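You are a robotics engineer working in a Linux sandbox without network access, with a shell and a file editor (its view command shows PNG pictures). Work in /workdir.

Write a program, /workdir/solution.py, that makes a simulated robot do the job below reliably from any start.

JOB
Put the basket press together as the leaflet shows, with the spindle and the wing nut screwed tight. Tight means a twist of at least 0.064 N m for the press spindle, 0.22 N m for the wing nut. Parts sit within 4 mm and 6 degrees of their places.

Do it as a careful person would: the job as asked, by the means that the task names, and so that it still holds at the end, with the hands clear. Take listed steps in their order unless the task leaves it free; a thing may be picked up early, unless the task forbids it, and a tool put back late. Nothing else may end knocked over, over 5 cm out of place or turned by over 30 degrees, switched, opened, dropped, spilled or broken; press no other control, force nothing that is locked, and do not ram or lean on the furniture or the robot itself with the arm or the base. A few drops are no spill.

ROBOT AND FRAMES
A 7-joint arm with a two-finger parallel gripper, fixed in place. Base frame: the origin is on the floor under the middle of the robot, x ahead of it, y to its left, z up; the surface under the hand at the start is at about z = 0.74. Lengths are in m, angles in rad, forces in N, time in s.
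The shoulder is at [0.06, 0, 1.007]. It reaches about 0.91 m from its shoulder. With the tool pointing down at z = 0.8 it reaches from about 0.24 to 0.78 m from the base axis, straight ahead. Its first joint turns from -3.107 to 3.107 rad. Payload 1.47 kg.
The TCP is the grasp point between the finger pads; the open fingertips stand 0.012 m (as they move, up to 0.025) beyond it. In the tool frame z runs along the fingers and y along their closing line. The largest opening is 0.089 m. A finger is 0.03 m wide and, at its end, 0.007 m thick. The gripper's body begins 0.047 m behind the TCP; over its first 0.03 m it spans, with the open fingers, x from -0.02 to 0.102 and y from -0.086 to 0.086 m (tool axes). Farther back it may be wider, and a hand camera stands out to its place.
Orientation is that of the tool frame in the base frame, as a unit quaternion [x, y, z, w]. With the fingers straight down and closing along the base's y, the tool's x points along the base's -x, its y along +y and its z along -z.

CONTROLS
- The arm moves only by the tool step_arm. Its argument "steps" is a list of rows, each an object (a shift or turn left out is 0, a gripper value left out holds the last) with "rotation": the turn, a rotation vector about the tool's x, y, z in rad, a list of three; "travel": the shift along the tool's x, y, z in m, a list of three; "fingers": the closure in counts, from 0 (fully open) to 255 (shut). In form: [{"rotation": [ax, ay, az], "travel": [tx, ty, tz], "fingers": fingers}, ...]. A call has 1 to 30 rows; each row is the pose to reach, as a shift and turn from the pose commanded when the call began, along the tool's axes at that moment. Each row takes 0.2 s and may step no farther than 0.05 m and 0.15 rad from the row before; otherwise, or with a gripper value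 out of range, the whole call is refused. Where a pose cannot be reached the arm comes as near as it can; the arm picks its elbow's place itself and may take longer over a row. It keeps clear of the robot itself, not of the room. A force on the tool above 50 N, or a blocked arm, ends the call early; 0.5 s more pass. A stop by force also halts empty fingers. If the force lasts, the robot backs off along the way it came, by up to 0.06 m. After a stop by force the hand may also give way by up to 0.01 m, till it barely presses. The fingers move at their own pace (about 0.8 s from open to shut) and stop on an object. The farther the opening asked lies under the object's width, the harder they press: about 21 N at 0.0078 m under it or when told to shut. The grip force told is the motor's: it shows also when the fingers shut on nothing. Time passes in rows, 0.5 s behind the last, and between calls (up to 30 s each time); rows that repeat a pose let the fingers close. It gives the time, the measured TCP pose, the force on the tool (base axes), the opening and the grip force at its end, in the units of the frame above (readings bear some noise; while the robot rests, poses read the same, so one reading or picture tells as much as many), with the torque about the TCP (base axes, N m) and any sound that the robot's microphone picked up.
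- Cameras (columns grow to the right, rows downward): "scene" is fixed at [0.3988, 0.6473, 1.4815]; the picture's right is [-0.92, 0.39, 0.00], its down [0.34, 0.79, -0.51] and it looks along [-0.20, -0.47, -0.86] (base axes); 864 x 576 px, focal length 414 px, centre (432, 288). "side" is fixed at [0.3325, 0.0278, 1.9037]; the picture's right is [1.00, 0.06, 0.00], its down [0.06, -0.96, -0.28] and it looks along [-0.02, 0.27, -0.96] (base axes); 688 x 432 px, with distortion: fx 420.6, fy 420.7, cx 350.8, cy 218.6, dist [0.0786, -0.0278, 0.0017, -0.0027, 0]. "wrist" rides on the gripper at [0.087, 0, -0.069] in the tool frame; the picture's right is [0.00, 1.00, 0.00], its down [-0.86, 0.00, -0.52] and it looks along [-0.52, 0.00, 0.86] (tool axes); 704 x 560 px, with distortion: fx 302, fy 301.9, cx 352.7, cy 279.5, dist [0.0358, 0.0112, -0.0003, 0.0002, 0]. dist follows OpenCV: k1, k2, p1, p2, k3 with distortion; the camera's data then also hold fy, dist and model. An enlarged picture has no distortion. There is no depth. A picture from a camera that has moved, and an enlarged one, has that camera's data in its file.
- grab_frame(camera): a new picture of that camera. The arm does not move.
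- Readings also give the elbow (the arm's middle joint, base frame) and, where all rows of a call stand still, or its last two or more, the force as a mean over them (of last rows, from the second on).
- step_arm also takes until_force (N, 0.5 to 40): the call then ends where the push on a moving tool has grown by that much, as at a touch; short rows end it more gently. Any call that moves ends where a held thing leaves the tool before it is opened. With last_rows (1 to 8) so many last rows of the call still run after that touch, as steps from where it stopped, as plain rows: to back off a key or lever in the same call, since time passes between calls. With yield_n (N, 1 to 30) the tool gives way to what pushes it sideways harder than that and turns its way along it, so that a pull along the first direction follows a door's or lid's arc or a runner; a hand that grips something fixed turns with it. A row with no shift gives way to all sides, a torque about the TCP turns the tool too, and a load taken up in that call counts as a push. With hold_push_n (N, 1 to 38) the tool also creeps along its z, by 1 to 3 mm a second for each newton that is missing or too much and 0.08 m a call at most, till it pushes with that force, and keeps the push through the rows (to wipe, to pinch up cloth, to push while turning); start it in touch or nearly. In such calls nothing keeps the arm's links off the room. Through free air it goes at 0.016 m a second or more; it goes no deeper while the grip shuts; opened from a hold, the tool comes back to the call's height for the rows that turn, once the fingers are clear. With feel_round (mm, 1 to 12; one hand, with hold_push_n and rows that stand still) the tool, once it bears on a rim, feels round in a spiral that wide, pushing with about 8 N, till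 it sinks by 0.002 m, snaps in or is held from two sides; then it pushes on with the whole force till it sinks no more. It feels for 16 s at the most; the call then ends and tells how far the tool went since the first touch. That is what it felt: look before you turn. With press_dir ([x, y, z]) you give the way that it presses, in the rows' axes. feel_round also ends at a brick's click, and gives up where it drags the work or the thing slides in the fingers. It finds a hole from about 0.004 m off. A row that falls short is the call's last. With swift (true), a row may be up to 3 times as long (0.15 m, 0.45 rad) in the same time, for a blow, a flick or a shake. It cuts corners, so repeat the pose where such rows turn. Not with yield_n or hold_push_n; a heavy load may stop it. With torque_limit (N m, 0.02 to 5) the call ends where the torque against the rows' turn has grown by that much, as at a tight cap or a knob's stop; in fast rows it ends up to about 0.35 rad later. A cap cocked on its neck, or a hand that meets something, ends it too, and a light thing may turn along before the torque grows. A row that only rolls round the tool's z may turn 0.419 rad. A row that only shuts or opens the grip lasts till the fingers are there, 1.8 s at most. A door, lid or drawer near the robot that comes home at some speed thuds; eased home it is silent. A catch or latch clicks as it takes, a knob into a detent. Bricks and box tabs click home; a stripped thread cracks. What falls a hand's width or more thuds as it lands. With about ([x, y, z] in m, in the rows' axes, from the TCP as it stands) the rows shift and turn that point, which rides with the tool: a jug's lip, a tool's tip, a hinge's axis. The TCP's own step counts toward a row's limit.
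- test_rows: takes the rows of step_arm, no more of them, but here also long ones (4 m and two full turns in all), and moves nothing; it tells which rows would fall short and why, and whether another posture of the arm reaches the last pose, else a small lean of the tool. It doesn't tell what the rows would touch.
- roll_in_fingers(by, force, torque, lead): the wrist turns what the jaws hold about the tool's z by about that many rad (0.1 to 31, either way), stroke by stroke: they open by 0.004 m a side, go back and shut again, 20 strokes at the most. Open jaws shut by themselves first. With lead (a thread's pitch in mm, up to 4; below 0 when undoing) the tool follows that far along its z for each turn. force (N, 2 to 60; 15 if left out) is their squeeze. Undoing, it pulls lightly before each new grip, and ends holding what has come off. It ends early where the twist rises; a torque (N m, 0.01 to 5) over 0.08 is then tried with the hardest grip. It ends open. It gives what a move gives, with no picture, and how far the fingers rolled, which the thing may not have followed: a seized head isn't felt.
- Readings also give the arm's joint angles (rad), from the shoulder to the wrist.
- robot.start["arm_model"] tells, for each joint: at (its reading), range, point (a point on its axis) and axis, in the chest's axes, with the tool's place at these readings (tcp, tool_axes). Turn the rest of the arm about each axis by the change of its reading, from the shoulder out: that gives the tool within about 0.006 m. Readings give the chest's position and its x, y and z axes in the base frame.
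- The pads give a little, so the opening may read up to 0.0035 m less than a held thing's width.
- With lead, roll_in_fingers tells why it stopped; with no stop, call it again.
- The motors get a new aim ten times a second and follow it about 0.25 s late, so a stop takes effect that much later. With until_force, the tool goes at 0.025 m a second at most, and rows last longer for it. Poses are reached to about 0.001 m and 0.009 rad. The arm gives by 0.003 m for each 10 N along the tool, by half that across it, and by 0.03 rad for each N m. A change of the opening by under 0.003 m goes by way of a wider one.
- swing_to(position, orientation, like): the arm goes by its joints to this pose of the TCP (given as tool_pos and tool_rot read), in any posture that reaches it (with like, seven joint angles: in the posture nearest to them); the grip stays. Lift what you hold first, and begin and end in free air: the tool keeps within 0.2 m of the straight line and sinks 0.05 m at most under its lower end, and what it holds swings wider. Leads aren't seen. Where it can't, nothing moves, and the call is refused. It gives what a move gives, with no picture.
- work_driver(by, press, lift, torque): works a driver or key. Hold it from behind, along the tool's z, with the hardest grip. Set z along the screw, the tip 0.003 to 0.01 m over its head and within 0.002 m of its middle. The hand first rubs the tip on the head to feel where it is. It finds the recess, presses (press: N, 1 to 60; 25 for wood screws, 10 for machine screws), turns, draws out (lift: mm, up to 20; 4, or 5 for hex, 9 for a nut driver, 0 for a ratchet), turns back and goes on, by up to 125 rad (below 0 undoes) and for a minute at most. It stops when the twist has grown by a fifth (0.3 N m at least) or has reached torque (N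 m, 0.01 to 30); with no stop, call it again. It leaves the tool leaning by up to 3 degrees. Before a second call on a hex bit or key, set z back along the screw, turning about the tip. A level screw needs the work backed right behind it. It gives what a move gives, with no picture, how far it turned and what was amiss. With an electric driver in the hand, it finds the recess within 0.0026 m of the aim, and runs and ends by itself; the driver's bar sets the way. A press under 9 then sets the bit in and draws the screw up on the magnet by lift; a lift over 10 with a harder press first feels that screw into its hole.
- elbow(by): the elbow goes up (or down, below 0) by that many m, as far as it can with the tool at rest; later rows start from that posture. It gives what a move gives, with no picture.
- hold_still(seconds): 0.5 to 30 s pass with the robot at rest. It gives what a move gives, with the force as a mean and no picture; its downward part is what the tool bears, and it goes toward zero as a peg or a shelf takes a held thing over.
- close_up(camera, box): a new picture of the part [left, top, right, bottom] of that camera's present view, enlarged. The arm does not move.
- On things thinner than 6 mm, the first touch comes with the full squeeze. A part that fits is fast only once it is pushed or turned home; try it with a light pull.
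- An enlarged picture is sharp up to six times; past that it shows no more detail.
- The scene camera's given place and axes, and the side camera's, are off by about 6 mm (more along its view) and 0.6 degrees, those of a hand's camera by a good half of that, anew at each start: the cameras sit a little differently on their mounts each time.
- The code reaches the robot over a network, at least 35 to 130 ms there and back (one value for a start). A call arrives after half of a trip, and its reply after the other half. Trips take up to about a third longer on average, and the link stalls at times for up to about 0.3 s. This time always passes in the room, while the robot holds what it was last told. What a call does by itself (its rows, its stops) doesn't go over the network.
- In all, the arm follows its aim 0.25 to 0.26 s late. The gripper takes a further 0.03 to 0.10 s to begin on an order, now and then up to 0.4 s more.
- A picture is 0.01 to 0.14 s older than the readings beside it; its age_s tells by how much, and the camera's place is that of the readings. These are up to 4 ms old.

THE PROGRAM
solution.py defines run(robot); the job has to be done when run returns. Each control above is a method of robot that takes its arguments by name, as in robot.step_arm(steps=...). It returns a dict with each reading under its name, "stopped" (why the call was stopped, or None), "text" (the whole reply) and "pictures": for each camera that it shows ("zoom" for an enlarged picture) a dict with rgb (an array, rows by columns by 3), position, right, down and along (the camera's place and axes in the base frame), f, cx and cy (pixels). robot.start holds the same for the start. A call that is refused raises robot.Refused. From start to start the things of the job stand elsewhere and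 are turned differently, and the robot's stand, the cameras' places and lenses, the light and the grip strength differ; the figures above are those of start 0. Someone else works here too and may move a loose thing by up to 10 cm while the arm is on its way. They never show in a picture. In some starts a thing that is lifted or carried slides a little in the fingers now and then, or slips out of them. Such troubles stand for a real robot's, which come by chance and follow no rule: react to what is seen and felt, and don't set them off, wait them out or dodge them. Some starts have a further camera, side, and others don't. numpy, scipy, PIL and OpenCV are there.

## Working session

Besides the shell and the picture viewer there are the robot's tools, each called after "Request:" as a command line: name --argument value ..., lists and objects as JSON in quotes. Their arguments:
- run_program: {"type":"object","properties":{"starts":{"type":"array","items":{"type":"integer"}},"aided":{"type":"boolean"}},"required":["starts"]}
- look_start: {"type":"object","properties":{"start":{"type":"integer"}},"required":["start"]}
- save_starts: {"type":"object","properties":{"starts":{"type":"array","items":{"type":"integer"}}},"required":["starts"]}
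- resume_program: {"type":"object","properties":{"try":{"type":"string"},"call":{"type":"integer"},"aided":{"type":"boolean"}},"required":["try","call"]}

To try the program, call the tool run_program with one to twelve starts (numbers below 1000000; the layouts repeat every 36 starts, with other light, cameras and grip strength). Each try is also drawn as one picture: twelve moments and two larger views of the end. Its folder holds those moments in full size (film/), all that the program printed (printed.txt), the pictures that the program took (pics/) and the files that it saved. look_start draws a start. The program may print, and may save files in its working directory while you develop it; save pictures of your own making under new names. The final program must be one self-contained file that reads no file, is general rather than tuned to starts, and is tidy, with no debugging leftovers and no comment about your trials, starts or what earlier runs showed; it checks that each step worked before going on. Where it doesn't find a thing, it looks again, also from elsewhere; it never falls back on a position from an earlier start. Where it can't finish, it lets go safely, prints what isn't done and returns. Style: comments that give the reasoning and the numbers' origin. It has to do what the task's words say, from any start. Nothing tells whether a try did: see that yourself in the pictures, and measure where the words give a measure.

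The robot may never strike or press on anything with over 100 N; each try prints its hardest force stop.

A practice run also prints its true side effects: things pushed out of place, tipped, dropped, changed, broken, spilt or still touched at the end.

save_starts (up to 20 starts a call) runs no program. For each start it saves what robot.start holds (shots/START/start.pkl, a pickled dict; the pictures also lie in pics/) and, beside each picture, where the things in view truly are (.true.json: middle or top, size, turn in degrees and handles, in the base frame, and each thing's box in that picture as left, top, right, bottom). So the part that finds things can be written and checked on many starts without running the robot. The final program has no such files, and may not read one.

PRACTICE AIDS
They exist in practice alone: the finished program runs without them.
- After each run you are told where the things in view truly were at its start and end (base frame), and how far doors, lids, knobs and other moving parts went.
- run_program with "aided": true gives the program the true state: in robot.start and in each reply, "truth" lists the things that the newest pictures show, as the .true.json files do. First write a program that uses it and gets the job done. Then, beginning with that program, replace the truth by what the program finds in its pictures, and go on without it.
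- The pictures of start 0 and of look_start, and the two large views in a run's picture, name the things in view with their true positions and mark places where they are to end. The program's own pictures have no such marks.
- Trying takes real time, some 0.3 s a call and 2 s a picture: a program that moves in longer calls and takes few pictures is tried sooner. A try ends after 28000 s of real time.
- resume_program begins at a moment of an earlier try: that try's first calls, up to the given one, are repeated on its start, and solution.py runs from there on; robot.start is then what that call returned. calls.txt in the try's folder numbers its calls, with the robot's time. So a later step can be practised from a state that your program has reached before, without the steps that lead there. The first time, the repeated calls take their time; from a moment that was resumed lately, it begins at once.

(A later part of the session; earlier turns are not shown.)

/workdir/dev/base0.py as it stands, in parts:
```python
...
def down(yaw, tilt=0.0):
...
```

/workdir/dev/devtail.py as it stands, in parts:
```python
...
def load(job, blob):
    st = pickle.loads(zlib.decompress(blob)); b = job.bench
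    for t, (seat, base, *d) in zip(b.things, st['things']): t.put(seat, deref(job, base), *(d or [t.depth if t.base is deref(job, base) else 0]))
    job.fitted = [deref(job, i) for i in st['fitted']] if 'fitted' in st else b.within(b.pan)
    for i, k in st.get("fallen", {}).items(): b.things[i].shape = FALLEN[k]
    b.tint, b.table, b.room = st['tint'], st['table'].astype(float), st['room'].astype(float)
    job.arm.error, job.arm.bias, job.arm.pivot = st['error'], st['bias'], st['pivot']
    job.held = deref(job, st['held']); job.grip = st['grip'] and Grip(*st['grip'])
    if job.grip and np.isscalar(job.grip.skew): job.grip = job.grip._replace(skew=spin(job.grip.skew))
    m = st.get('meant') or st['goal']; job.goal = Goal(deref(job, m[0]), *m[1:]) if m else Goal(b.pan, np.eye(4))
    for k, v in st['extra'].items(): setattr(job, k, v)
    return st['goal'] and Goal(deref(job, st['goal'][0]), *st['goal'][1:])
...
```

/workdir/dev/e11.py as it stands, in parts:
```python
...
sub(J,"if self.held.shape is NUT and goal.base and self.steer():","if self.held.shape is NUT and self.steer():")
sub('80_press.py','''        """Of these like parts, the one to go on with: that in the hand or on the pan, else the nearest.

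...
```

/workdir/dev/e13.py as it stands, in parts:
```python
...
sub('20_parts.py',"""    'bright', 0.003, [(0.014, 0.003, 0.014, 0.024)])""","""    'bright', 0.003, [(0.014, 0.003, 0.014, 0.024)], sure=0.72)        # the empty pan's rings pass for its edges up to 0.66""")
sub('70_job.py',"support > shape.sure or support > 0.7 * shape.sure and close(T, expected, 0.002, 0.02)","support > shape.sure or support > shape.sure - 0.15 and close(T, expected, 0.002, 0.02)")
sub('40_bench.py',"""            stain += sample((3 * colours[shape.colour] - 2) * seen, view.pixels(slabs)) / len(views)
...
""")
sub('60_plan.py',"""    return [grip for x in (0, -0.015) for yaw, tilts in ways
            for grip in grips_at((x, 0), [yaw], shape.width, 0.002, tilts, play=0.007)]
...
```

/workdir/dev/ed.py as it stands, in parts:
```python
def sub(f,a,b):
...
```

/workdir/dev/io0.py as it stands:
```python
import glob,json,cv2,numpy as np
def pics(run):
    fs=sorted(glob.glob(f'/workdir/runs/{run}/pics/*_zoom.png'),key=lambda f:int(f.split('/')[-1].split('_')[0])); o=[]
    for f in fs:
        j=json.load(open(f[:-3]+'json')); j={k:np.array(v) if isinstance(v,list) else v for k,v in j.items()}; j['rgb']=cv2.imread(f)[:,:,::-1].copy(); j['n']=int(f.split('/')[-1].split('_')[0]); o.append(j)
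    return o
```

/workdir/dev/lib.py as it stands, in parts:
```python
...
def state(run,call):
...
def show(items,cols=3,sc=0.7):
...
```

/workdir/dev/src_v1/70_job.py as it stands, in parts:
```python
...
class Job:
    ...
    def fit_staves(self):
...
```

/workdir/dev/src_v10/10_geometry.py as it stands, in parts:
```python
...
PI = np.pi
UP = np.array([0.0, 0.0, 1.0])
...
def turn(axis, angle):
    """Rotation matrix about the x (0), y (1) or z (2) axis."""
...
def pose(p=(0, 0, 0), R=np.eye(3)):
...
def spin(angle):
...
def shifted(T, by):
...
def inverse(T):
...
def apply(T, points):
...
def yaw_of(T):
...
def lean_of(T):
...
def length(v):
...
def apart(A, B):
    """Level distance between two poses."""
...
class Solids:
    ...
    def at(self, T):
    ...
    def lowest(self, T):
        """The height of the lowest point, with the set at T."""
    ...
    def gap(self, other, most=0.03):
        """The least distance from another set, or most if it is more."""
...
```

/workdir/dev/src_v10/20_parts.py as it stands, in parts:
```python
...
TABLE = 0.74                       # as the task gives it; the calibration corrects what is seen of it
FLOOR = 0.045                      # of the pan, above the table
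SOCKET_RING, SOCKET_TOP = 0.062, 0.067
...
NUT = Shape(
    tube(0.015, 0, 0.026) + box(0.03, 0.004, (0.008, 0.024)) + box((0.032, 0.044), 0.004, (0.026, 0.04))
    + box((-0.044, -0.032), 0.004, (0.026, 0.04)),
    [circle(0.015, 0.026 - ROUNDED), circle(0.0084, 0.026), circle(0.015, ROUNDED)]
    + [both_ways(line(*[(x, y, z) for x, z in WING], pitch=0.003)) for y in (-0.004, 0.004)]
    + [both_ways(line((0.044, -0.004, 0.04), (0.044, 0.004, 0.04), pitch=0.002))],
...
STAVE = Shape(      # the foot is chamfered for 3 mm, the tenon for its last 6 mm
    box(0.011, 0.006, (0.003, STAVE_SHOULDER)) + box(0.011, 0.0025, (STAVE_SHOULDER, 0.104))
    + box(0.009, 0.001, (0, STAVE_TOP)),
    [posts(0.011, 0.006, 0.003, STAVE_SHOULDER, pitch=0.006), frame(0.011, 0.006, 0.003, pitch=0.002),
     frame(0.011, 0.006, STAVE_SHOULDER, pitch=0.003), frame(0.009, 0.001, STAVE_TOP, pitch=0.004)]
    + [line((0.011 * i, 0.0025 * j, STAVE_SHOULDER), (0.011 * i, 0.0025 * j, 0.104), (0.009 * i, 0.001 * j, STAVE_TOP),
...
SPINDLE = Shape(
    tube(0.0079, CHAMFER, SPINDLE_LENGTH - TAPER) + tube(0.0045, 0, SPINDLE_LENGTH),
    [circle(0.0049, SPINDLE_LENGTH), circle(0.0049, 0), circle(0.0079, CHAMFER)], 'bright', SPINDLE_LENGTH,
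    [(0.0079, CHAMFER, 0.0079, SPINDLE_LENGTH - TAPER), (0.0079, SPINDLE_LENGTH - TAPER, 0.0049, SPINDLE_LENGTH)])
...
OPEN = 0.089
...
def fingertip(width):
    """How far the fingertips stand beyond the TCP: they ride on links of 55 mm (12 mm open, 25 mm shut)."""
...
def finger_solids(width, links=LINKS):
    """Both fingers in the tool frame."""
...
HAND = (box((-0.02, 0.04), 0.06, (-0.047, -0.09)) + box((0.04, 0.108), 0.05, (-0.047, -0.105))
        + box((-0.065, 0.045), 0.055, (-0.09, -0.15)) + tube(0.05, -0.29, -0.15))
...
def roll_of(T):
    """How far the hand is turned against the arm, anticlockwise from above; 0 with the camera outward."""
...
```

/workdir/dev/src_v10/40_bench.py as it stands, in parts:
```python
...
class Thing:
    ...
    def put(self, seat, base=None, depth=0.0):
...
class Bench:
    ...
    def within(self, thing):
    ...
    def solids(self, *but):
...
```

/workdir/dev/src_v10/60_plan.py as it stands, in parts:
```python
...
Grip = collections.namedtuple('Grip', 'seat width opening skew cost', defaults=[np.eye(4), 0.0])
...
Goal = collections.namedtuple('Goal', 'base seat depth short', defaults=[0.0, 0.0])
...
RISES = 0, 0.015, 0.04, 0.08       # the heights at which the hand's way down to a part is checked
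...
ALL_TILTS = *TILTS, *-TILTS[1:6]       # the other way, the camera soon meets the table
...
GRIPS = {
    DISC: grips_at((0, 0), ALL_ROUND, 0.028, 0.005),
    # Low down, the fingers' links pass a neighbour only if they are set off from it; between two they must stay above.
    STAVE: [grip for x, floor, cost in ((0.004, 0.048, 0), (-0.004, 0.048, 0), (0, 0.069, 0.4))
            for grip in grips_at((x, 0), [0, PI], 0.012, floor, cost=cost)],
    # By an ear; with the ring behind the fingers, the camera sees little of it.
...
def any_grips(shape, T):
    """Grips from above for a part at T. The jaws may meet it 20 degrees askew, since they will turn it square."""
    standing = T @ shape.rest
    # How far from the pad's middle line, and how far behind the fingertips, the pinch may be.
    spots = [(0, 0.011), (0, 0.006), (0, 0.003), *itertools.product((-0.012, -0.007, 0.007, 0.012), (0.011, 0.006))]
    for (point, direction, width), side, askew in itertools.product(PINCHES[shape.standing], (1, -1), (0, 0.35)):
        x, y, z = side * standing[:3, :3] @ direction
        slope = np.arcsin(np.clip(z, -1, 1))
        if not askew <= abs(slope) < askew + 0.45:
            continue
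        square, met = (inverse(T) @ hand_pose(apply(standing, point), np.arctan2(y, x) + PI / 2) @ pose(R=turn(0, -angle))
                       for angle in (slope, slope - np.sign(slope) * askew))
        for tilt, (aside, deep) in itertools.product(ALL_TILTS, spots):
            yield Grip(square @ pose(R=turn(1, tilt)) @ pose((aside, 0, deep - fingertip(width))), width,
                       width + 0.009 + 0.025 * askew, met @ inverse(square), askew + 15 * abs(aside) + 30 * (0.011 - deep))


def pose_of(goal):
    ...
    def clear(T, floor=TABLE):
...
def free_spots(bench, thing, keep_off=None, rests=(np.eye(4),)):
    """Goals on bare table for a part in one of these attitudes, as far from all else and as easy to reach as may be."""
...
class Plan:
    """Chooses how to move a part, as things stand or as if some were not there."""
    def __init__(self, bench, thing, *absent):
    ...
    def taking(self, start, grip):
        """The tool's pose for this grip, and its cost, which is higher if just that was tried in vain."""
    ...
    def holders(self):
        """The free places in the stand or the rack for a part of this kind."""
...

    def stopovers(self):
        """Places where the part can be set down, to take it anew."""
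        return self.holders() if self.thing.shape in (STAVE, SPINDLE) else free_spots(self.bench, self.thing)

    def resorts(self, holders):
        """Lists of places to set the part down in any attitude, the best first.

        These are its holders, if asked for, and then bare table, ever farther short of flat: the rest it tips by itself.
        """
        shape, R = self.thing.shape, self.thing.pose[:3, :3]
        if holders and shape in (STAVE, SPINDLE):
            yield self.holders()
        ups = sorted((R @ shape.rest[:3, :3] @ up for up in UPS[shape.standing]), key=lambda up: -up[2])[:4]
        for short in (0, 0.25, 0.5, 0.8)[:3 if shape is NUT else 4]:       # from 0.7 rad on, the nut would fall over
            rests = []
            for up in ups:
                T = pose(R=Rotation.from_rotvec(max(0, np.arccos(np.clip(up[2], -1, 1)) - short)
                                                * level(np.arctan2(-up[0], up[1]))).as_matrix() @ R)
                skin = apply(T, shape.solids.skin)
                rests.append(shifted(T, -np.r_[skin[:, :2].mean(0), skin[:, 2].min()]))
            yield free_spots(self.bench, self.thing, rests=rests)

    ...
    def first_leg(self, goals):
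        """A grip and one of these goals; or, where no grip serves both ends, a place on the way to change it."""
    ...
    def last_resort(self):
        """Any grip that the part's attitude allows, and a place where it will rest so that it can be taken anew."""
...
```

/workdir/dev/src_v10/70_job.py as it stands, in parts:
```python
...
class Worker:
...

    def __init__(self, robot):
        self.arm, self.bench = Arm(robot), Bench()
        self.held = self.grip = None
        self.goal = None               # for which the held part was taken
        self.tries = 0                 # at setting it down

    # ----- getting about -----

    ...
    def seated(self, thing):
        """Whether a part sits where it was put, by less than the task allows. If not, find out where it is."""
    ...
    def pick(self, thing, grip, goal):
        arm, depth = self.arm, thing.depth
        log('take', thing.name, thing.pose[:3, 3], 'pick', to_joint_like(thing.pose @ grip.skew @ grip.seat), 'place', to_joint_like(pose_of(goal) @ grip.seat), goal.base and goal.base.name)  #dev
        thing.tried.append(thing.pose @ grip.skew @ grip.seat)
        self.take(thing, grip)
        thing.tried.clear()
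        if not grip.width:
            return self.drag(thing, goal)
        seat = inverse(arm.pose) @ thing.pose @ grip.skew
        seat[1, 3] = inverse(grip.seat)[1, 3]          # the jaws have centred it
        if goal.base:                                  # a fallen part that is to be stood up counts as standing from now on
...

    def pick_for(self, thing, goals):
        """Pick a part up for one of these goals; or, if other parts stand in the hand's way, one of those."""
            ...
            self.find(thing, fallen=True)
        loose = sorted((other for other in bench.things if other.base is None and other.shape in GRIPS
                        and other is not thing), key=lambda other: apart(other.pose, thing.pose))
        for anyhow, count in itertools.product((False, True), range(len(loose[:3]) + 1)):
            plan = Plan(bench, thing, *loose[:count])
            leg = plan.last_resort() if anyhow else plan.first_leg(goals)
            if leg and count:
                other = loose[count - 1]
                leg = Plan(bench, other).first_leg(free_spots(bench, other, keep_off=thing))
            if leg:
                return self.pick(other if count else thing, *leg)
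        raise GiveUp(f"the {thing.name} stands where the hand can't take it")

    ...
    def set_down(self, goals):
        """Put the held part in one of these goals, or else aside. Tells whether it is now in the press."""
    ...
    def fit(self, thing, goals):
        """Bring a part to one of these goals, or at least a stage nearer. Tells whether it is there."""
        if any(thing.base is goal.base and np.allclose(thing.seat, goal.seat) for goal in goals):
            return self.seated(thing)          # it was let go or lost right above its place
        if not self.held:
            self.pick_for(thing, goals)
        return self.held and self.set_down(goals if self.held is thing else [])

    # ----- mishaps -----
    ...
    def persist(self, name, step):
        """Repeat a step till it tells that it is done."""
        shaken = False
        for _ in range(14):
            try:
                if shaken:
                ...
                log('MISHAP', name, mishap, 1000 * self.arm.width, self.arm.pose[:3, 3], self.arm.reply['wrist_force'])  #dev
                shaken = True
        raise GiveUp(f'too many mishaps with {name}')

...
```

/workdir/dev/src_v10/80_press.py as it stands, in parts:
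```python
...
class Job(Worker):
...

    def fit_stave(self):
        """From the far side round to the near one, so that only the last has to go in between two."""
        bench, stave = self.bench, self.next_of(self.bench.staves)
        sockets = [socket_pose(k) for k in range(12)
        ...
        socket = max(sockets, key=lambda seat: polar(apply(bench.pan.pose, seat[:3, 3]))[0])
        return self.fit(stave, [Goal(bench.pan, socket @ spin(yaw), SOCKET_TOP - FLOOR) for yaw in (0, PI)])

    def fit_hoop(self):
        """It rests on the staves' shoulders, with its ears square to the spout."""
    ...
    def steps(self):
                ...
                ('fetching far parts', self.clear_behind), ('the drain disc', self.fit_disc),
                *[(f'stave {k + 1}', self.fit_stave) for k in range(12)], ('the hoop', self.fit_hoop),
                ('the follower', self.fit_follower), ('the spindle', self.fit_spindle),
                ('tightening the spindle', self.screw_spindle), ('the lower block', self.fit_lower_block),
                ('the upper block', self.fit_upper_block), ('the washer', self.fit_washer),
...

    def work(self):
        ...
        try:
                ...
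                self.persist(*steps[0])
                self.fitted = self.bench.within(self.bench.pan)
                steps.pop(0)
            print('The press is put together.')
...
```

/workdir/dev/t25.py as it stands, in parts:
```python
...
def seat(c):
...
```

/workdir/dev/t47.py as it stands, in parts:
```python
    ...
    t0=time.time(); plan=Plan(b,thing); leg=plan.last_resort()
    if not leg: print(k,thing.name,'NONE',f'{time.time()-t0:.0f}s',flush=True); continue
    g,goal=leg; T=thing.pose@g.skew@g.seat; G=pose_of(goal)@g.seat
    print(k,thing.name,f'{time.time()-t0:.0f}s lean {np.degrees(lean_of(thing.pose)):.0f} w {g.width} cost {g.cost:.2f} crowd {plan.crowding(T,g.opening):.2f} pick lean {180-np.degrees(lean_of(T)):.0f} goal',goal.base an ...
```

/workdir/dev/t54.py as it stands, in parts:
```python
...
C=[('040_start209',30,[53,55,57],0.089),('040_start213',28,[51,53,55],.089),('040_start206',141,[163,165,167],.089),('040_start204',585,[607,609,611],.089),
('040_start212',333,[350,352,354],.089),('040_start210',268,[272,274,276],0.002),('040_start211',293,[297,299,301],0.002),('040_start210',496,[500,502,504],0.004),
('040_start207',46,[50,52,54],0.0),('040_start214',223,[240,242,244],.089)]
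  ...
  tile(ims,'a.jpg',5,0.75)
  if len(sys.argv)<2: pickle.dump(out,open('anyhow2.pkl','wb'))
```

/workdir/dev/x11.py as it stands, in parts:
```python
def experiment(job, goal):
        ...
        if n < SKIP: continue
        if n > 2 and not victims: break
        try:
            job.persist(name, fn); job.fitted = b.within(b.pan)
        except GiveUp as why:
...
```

```bash
cd /workdir/dev; cat > t55.py <<'E'
from lib import *
job,_=state('040_start206',167); b=job.bench
thing=[s for s in b.staves if s.base is None][0]
print(thing.pose.round(3), 'pan', b.pan.pose[:3,3], 'rel', (inverse(b.pan.pose)@thing.pose).round(3))
print([ (round(np.degrees(yaw_of(s.seat))), s.seat[:2,3].round(3)) for s in b.within(b.pan)])
plan=Plan(b,thing); start=Goal(None,thing.seat)
own=thing.shape.solids.at(thing.pose)
options = sorted(((*plan.taking(start, grip), grip) for grip in any_grips(thing.shape, thing.pose)),key=lambda option: option[1])
print(len(options), sum(o[1]<np.inf for o in options))
res=[]
for T,cost,grip in options:
    if cost==np.inf: continue
    opened, shut = HAND + finger_solids(round(grip.opening, 3)), finger_solids(round(grip.width + 0.002, 3))
    ok=(opened.lowest(T) > TABLE + 0.0015 and own.gap(shut.at(thing.pose @ grip.seat)) > 0 and all(own.gap(opened.at(shifted(T, rise * UP))) > 0.001 for rise in RISES))
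    if not ok: continue
    g=[plan.kit.gap(opened.at(shifted(T,r*UP))) for r in RISES]
    res.append((min(g),g,cost,grip.width,apply(grip.seat,(fingertip(grip.width)-.003)*UP).round(3),round(180-np.degrees(lean_of(T))),round(roll_of(T),1)))
res.sort(key=lambda r:-r[0])
for r in res[:10]: print(np.round(r[1],4),*r[2:])
show([('040_start206',[163,165,167])])
E
time python3 t55.py
```

```text
[[ 0.922  0.021  0.386  0.499]
 [ 0.386 -0.001 -0.923  0.157]
 [-0.019  1.    -0.009  0.815]
 [ 0.     0.     0.     1.   ]] pan [0.516 0.107 0.74 ] rel [[-0.897 -0.013  0.442 -0.027]
 [ 0.442  0.017  0.897 -0.046]
 [-0.019  1.    -0.009  0.075]
 [ 0.     0.     0.     1.   ]]
[(150, array([0., 0.])), (-60, array([-0.054, -0.031])), (-90, array([-0.062,  0.   ])), (-120, array([-0.054,  0.031])), (-150, array([-0.031,  0.054])), (180, array([0.   , 0.062]))]
1650 1650
[-0.005 -0.006 -0.005 -0.003] 1.4038831192490875 0.022 [-0.    -0.008  0.091] 60 1.8
[-0.006 -0.006 -0.006 -0.001] 1.4023357946932808 0.022 [-0.     0.005  0.084] 60 1.8
[-0.006 -0.005 -0.006 -0.   ] 1.3886766344371655 0.022 [-0.   -0.    0.09] 60 1.8
[-0.006 -0.006 -0.006 -0.002] 1.158377354481575 0.022 [-0.    -0.002  0.088] 52 1.8
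[-0.006 -0.006 -0.006 -0.003] 1.2981093080360284 0.022 [-0.    -0.002  0.087] 60 1.8
[-0.006 -0.006 -0.006 -0.   ] 1.2488934922565027 0.022 [-0.   -0.    0.09] 52 1.8
[-0.005 -0.006 -0.005 -0.003] 1.3715155355016013 0.022 [ 0.    -0.008  0.014] 60 -1.5
[-0.006 -0.006 -0.006 -0.006] 1.2206715878427272 0.022 [ 0.    -0.01   0.019] 60 -1.5
[-0.006 -0.006 -0.005 -0.002] 1.2319481475399718 0.022 [ 0.    -0.007  0.013] 52 -1.5
[-0.005 -0.006 -0.006 -0.005] 1.1471635332482455 0.022 [-0.    -0.004  0.083] 60 1.8
real	0m11.398s
user	0m11.179s
sys	0m0.370s
```

View /workdir/dev/a.jpg

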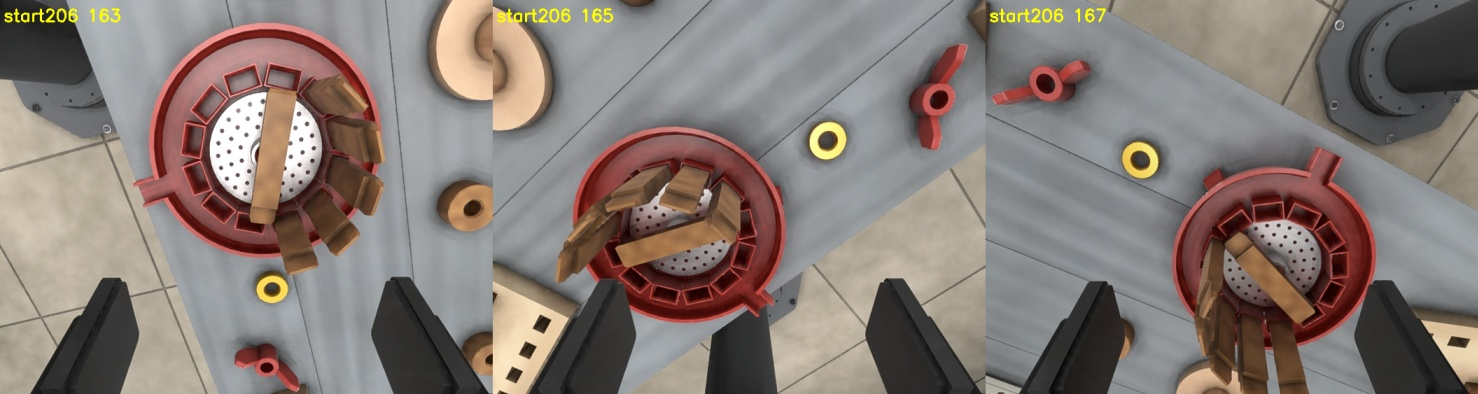

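```bash
cd /workdir/dev; cat > e15.py <<'E'
from ed import sub
sub('60_plan.py','''    def stopovers(self):
        """Places where the part can be set down, to take it anew."""
        return self.holders() if self.thing.shape in (STAVE, SPINDLE) else free_spots(self.bench, self.thing)
''','''    def stopovers(self, keep_off=None):
        """Places where the part can be set down, to take it anew."""
        return self.holders() if self.thing.shape in (STAVE, SPINDLE) else free_spots(self.bench, self.thing, keep_off)
''')
sub('70_job.py','''        loose = sorted((other for other in bench.things if other.base is None and other.shape in GRIPS
                        and other is not thing), key=lambda other: apart(other.pose, thing.pose))
        for anyhow, count in itertools.product((False, True), range(len(loose[:3]) + 1)):
            plan = Plan(bench, thing, *loose[:count])
            leg = plan.last_resort() if anyhow else plan.first_leg(goals)
            if leg and count:
                other = loose[count - 1]
                leg = Plan(bench, other).first_leg(free_spots(bench, other, keep_off=thing))
            if leg:
                return self.pick(other if count else thing, *leg)
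''','''
        def nearest(things):
            return sorted((other for other in things if other is not thing), key=lambda other: length(other.middle - thing.middle))

        movable = nearest(other for other in bench.things if other.base is None and other.shape in GRIPS)[:3]
        if thing in bench.staves:              # to get at one that fell into the basket, others may have to come out again
            movable = nearest(movable + [stave for stave in bench.staves if stave in self.fitted])
        for anyhow, count in itertools.product((False, True), range(len(movable) + 1)):
            plan = Plan(bench, thing, *movable[:count])
            leg = plan.last_resort() if anyhow else plan.first_leg(goals)
            if leg and count:
                plan = Plan(bench, movable[count - 1])
                leg = plan.first_leg(plan.stopovers(keep_off=thing))
            if leg:
                return self.pick(plan.thing, *leg)
''')
sub('70_job.py','''        self.tries = 0                 # at setting it down
''','''        self.tries = 0                 # at setting it down
        self.fitted = set()            # the parts that were seen to sit in the press
''')
sub('70_job.py','''        thing.tried.clear()
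''','''        thing.tried.clear()
        self.fitted.discard(thing)
''')
sub('70_job.py','''            return self.seated(thing)          # it was let go or lost right above its place
        if not self.held:
            self.pick_for(thing, goals)
        return self.held and self.set_down(goals if self.held is thing else [])
''','''            there = self.seated(thing)         # it was let go or lost right above its place
        else:
            if not self.held:
                self.pick_for(thing, goals)
            there = self.held and self.set_down(goals if self.held is thing else [])
        if there:
            self.fitted.add(thing)
        return there
''')
sub('70_job.py','''        shaken = False
        for _ in range(14):
''','''        mishaps, shaken = 0, False
        for _ in range(30):
''')
sub('70_job.py','''                shaken = True
        raise''','''                mishaps, shaken = mishaps + 1, True
                if mishaps == 10:
                    break
        raise''')
sub('80_press.py','''    def __init__(self, robot):
        super().__init__(robot)
        self.fitted = []               # the parts of the steps that are done

''','')
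sub('80_press.py','''    def fit_stave(self):
        """From the far side round to the near one, so that only the last has to go in between two."""
''','''    def fit_staves(self, count):
        """Till so many are in. From the far side round to the near one, so that only the last has to go in between two."""
''')
sub('80_press.py','''        return self.fit(stave, [Goal(bench.pan, socket @ spin(yaw), SOCKET_TOP - FLOOR) for yaw in (0, PI)])
''','''        self.fit(stave, [Goal(bench.pan, socket @ spin(yaw), SOCKET_TOP - FLOOR) for yaw in (0, PI)])
        return len(self.fitted.intersection(bench.staves)) >= count
''')
sub('80_press.py','''                *[(f'stave {k + 1}', self.fit_stave) for k in range(12)], ('the hoop', self.fit_hoop),
                ('the follower', self.fit_follower), ('the spindle', self.fit_spindle),
''','''                *[(f'stave {count}', functools.partial(self.fit_staves, count)) for count in range(1, 13)],
                ('the hoop', self.fit_hoop), ('the follower', self.fit_follower), ('the spindle', self.fit_spindle),
''')
sub('80_press.py','''                self.fitted = self.bench.within(self.bench.pan)
''','')
E
python3 e15.py
sed -i "s/job.fitted = \[deref(job, i) for i in st\['fitted'\]\] if 'fitted' in st else b.within(b.pan)/job.fitted = set([deref(job, i) for i in st['fitted']] if 'fitted' in st else b.within(b.pan))/" devtail.py
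sed -i 's/; job.fitted = b.within(b.pan)//' x11.py
cat > t56.py <<'E'
from t54 import *
P=pickle.load(open('anyhow2.pkl','rb'))
class Stop(Exception): pass
for k in [int(a) for a in sys.argv[1:]] or sorted(P):
    run,c,calls,_=C[k]
    job,_=state(run,c); b=job.bench; thing=job.held; thing.shape=thing.shape.standing; thing.put(P[k]); job.held=None
    def pick(t,g,goal):
        T=t.pose@g.skew@g.seat; G=pose_of(goal)@g.seat
        print(k,thing.name,'->',t.name,t is thing,f'{time.time()-t0:.0f}s lean {np.degrees(lean_of(t.pose)):.0f} w {g.width} cost {g.cost:.2f} pick lean {180-np.degrees(lean_of(T)):.0f} goal',goal.base and goal.base.name,f'lean {180-np.degrees(lean_of(G)):.0f} part {np.degrees(lean_of(pose_of(goal))):.0f}',apply(g.seat,(fingertip(g.width)-.003)*UP).round(3),flush=True)
        if t is thing: raise Stop
        t.put(goal.seat,goal.base,goal.depth); job.fitted.discard(t)
    job.pick=pick
    try:
        for _ in range(10):
            t0=time.time(); job.pick_for(thing,[])
    except Stop: pass
    except GiveUp as e: print(k,thing.name,'NONE',f'{time.time()-t0:.0f}s',flush=True)
E
(python3 t56.py 2 0 1 9 > o1.txt 2>&1 &  python3 t56.py 5 6 8 3 4 > o2.txt 2>&1; wait); cat o1.txt o2.txt
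```

```text
2 stave -> stave False 20s lean 0 w 0.012 cost 0.00 pick lean 0 goal rack lean 0 part 0 [-0.004  0.     0.051]
2 stave -> stave True 6s lean 91 w 0.022 cost 0.33 pick lean 60 goal None lean 59 part 90 [0.    0.009 0.081]
0 drain disc NONE 2s
1 drain disc NONE 2s
9 stave -> stave True 3s lean 109 w 0.022 cost 0.33 pick lean 28 goal None lean 48 part 90 [-0.     0.007  0.025]
5 hoop -> hoop True 3s lean 42 w 0.0047 cost 0.50 pick lean 22 goal None lean 1 part 0 [-0.017  0.064  0.005]
6 hoop -> hoop True 2s lean 139 w 0.0047 cost 0.50 pick lean 21 goal None lean 3 part 180 [-0.017 -0.064  0.01 ]
8 stave NONE 6s
3 wing nut NONE 5s
4 follower -> follower True 1s lean 52 w 0.042 cost 0.00 pick lean 6 goal None lean 52 part 0 [-0.006 -0.002  0.057]
```

```bash
cd /workdir/dev; cat o1.txt o2.txt; grep -n "fitted" src/*.py devtail.py x11.py | cut -c1-170; python3 - <<'E'
from lib import *
show([('040_start209',[53,55,57]),('040_start213',[51,53,55]),('040_start207',[50,52,54])],3,0.65)
E
```

```text
2 stave -> stave False 20s lean 0 w 0.012 cost 0.00 pick lean 0 goal rack lean 0 part 0 [-0.004  0.     0.051]
2 stave -> stave True 6s lean 91 w 0.022 cost 0.33 pick lean 60 goal None lean 59 part 90 [0.    0.009 0.081]
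0 drain disc NONE 2s
1 drain disc NONE 2s
9 stave -> stave True 3s lean 109 w 0.022 cost 0.33 pick lean 28 goal None lean 48 part 90 [-0.     0.007  0.025]
5 hoop -> hoop True 3s lean 42 w 0.0047 cost 0.50 pick lean 22 goal None lean 1 part 0 [-0.017  0.064  0.005]
6 hoop -> hoop True 2s lean 139 w 0.0047 cost 0.50 pick lean 21 goal None lean 3 part 180 [-0.017 -0.064  0.01 ]
8 stave NONE 6s
3 wing nut NONE 5s
4 follower -> follower True 1s lean 52 w 0.042 cost 0.00 pick lean 6 goal None lean 52 part 0 [-0.006 -0.002  0.057]
src/30_vision.py:158:    Returns the pose and its support. With error (changed in place), the camera's seat on its mount is fitted too.
src/70_job.py:32:        self.fitted = set()            # the parts that were seen to sit in the press
src/70_job.py:203:        self.fitted.discard(thing)
src/70_job.py:226:            movable = nearest(movable + [stave for stave in bench.staves if stave in self.fitted])
src/70_job.py:362:            self.fitted.add(thing)
src/80_press.py:112:        return min((thing for thing in things if thing not in self.fitted), key=rank)
src/80_press.py:121:                   if all(apart(socket_pose(k), other.seat) > 0.01 for other in self.fitted)]
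src/80_press.py:124:        return len(self.fitted.intersection(bench.staves)) >= count
devtail.py:23:    st = dict(things=[(t.seat, ref(job, t.base), t.depth) for t in b.things], fallen={i: FALLEN.index(t.shape) for i, t in enumerate(b.things) if t.shape in
devtail.py:32:    job.fitted = set([deref(job, i) for i in st['fitted']] if 'fitted' in st else b.within(b.pan))
```

View /workdir/dev/a.jpg

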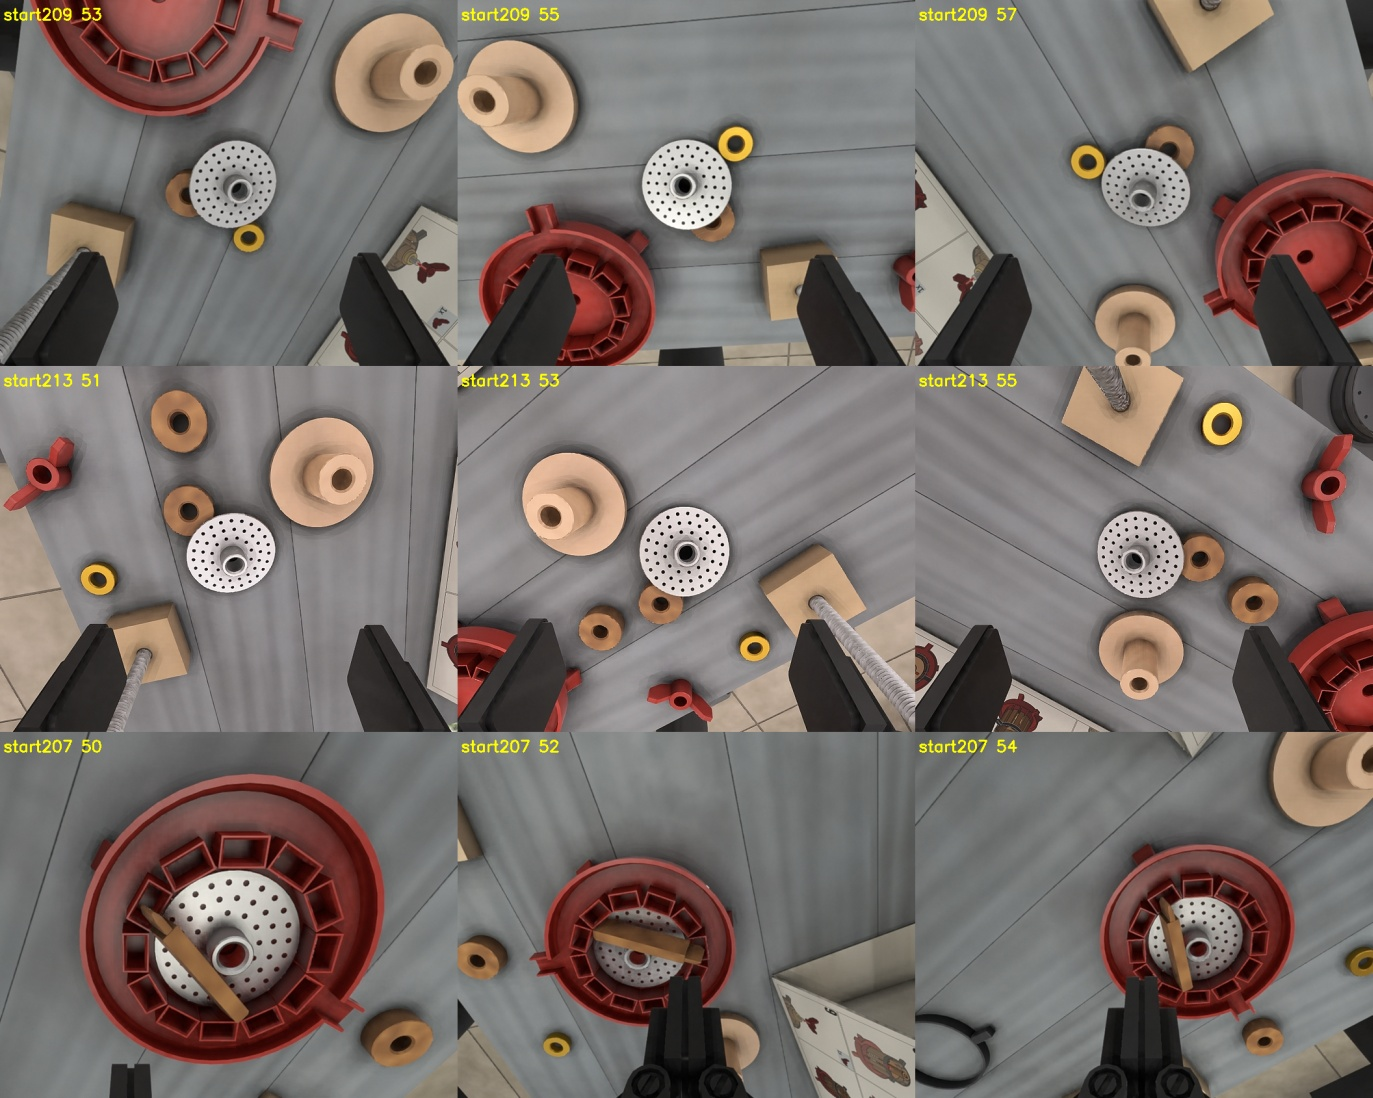

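```bash
cd /workdir/dev; cat > t55.py <<'E'
from t54 import *
P=pickle.load(open('anyhow2.pkl','rb'))
for k in map(int,sys.argv[1:]):
    run,c,calls,_=C[k]
    job,_=state(run,c); b=job.bench; thing=job.held; thing.shape=thing.shape.standing; thing.put(P[k]); job.held=None
    plan=Plan(b,thing); start=Goal(None,thing.seat)
    own=thing.shape.solids.at(thing.pose)
    options = sorted(((*plan.taking(start, grip), grip) for grip in any_grips(thing.shape, thing.pose)),key=lambda option: option[1])
    print(k,thing.name,np.degrees(lean_of(thing.pose)),len(options), sum(o[1]<np.inf for o in options),[len(g) for g in plan.resorts(False)])
    res=[]
    for T,cost,grip in options:
        if cost==np.inf: continue
        opened, shut = HAND + finger_solids(round(grip.opening, 3)), finger_solids(round(grip.width + 0.002, 3))
        a=[opened.lowest(T)-TABLE-0.0015, own.gap(shut.at(thing.pose @ grip.seat)), min(own.gap(opened.at(shifted(T, rise * UP))) for rise in RISES)-.001]
        if min(a)<-0.002: continue
        g=[plan.kit.gap(opened.at(shifted(T,r*UP)))-.001 for r in RISES]
        res.append((min(g+a),a+g,round(cost,2),grip.width,apply(grip.seat,(fingertip(grip.width)-.003)*UP).round(3),round(180-np.degrees(lean_of(T))),round(roll_of(T),1)))
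    res.sort(key=lambda r:-r[0])
    for r in res[:6]: print((1000*np.array(r[1])).round(1),*r[2:])
E
(python3 t55.py 0 1 > o1.txt 2>&1 &  python3 t55.py 8 3 > o2.txt 2>&1; wait); cat o1.txt o2.txt
```

```text
0 drain disc 163.02778045859756 3960 2947 [72, 72, 72, 72]
1 drain disc 165.81614261962866 3960 1309 [60, 60, 61, 65]
8 stave 78.96927258323615 1650 820 [288, 288, 288, 288]
[61.7  1.  -0.6  1.  13.6 29.  29. ] 0.9 0.012 [-0.005  0.     0.064] 32 -0.6
[59.4  1.  -0.6  0.2 13.9 29.  29. ] 0.83 0.012 [-0.002  0.     0.068] 32 -0.6
[66.1  1.  -0.6  4.  18.8 29.  29. ] 0.57 0.012 [0.   0.   0.09] 18 -0.7
[67.1  1.  -0.6  3.3 18.3 29.  29. ] 0.54 0.012 [0.   0.   0.09] 17 -0.7
[62.7  1.  -0.6  2.3 16.7 29.  29. ] 1.42 0.012 [-0.007  0.     0.085] 61 -0.9
[68.1  1.  -0.6  2.6 17.6 29.  29. ] 0.53 0.012 [0.   0.   0.09] 16 -0.7
3 wing nut 174.33489916309514 4620 3010 [72, 72, 72]
[156.2   1.4   2.9   4.6  18.   27.   29. ] 0.33 0.03 [ 0.    -0.     0.018] 5 0.0
[155.2   1.4   2.9   3.6  18.2  27.3  29. ] 0.39 0.03 [ 0.    -0.     0.018] 9 0.0
[157.2   1.4   2.9   5.7  17.9  26.7  29. ] 0.3 0.03 [ 0.    -0.     0.018] 4 0.0
[153.2   1.4   2.9   1.7  16.   25.1  29. ] 0.24 0.03 [-0.    -0.     0.021] 5 0.0
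[154.2   1.4   2.9   2.7  15.7  24.9  29. ] 0.21 0.03 [-0.    -0.     0.021] 4 0.0
[154.    1.3   2.6   3.3  16.   25.1  29. ] 0.42 0.03 [ 0.012 -0.     0.021] 5 0.0
```

```bash
cd /workdir/dev; cat > e16.py <<'E'
from ed import sub
sub('60_plan.py','''        for short in (0, 0.25, 0.5, 0.8)[:3 if shape is NUT else 4]:       # from 0.7 rad on, the nut would fall over
''','''        for short in 0, 0.25, 0.5, 0.8, 1.5:           # the last lays a part that is upside down on its side
''')
sub('60_plan.py','''        for tilt, (aside, deep) in itertools.product(ALL_TILTS, spots):
            yield Grip(square @ pose(R=turn(1, tilt)) @ pose((aside, 0, deep - fingertip(width))), width,
                       width + 0.009 + 0.025 * askew, met @ inverse(square), askew + 15 * abs(aside) + 30 * (0.011 - deep))
''','''        # Jaws that lean sideways need more play, since they come straight down.
        for tilt, (aside, deep), play in itertools.product(ALL_TILTS, spots, (0.017, 0.009)):
            cost = askew + 15 * abs(aside) + 30 * (0.011 - deep) + 10 * (0.017 - play)
            yield Grip(square @ pose(R=turn(1, tilt)) @ pose((aside, 0, deep - fingertip(width))), width,
                       min(OPEN, width + play + 0.025 * askew), met @ inverse(square), cost)
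''')
E
python3 e16.py; time python3 t54.py; (python3 t56.py 2 0 1 9 > o1.txt 2>&1 &  python3 t56.py 5 6 8 3 4 > o2.txt 2>&1; wait); cat o1.txt o2.txt
```

```text
0 040_start209 drain disc t 9 True [ 0.556 -0.032  0.754] 17.0 0.91
1 040_start213 drain disc t 8 True [0.732 0.127 0.751] 14.0 0.92
2 040_start206 stave t 17 True [0.499 0.157 0.815] 91.0 0.73
3 040_start204 wing nut t 12 True [0.622 0.299 0.921] 174.0 0.75
4 040_start212 follower t 8 True [0.659 0.318 0.781] 52.0 0.74
5 040_start210 hoop t 24 True [0.569 0.256 0.831] 42.0 0.79
6 040_start211 hoop t 24 True [0.607 0.359 0.829] 41.0 0.69
7 040_start210 spindle t 8 False [5.   5.   0.74] 0.0 0.0
8 040_start207 stave t 14 True [0.602 0.211 0.8  ] 79.0 0.78
9 040_start214 stave t 18 True [0.649 0.28  0.785] 67.0 0.65
2 stave -> stave False 36s lean 0 w 0.012 cost 0.00 pick lean 0 goal rack lean 0 part 0 [-0.004  0.     0.051]
2 stave -> stave True 11s lean 91 w 0.022 cost 0.33 pick lean 60 goal None lean 59 part 90 [0.    0.009 0.081]
0 drain disc -> drain disc True 1s lean 17 w 0.028 cost 0.10 pick lean 2 goal None lean 17 part 0 [0.009 0.    0.01 ]
1 drain disc -> drain disc True 1s lean 14 w 0.028 cost 0.10 pick lean 2 goal None lean 14 part 0 [-0.004 -0.008  0.01 ]
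9 stave -> stave True 5s lean 67 w 0.022 cost 0.41 pick lean 36 goal None lean 59 part 90 [ 0.    -0.009  0.081]
5 hoop -> hoop True 5s lean 42 w 0.0047 cost 0.50 pick lean 21 goal None lean 7 part 0 [-0.017  0.065  0.005]
6 hoop -> hoop True 4s lean 41 w 0.0047 cost 0.50 pick lean 20 goal None lean 2 part 0 [-0.017  0.064  0.005]
8 stave -> stave True 3s lean 79 w 0.012 cost 0.24 pick lean 21 goal None lean 3 part 90 [0.   0.   0.09]
3 wing nut NONE 12s
4 follower -> follower True 1s lean 52 w 0.042 cost 0.00 pick lean 6 goal None lean 52 part 0 [-0.006 -0.002  0.057]
real	2m24.347s
user	2m22.352s
sys	0m2.282s
```

```bash
cd /workdir/dev; sed -i "s/if n > 2 and not victims: break/if n > 3 and not victims and name.startswith('the'): break/; s/^SEED, PSTAVES, PDISC = .*/SEED, PSTAVES, PDISC = 1, 0.6, 0.5/" x11.py; cd ..; python3 dev/build.py dev x=x11.py
```

```text
2312 lines
```

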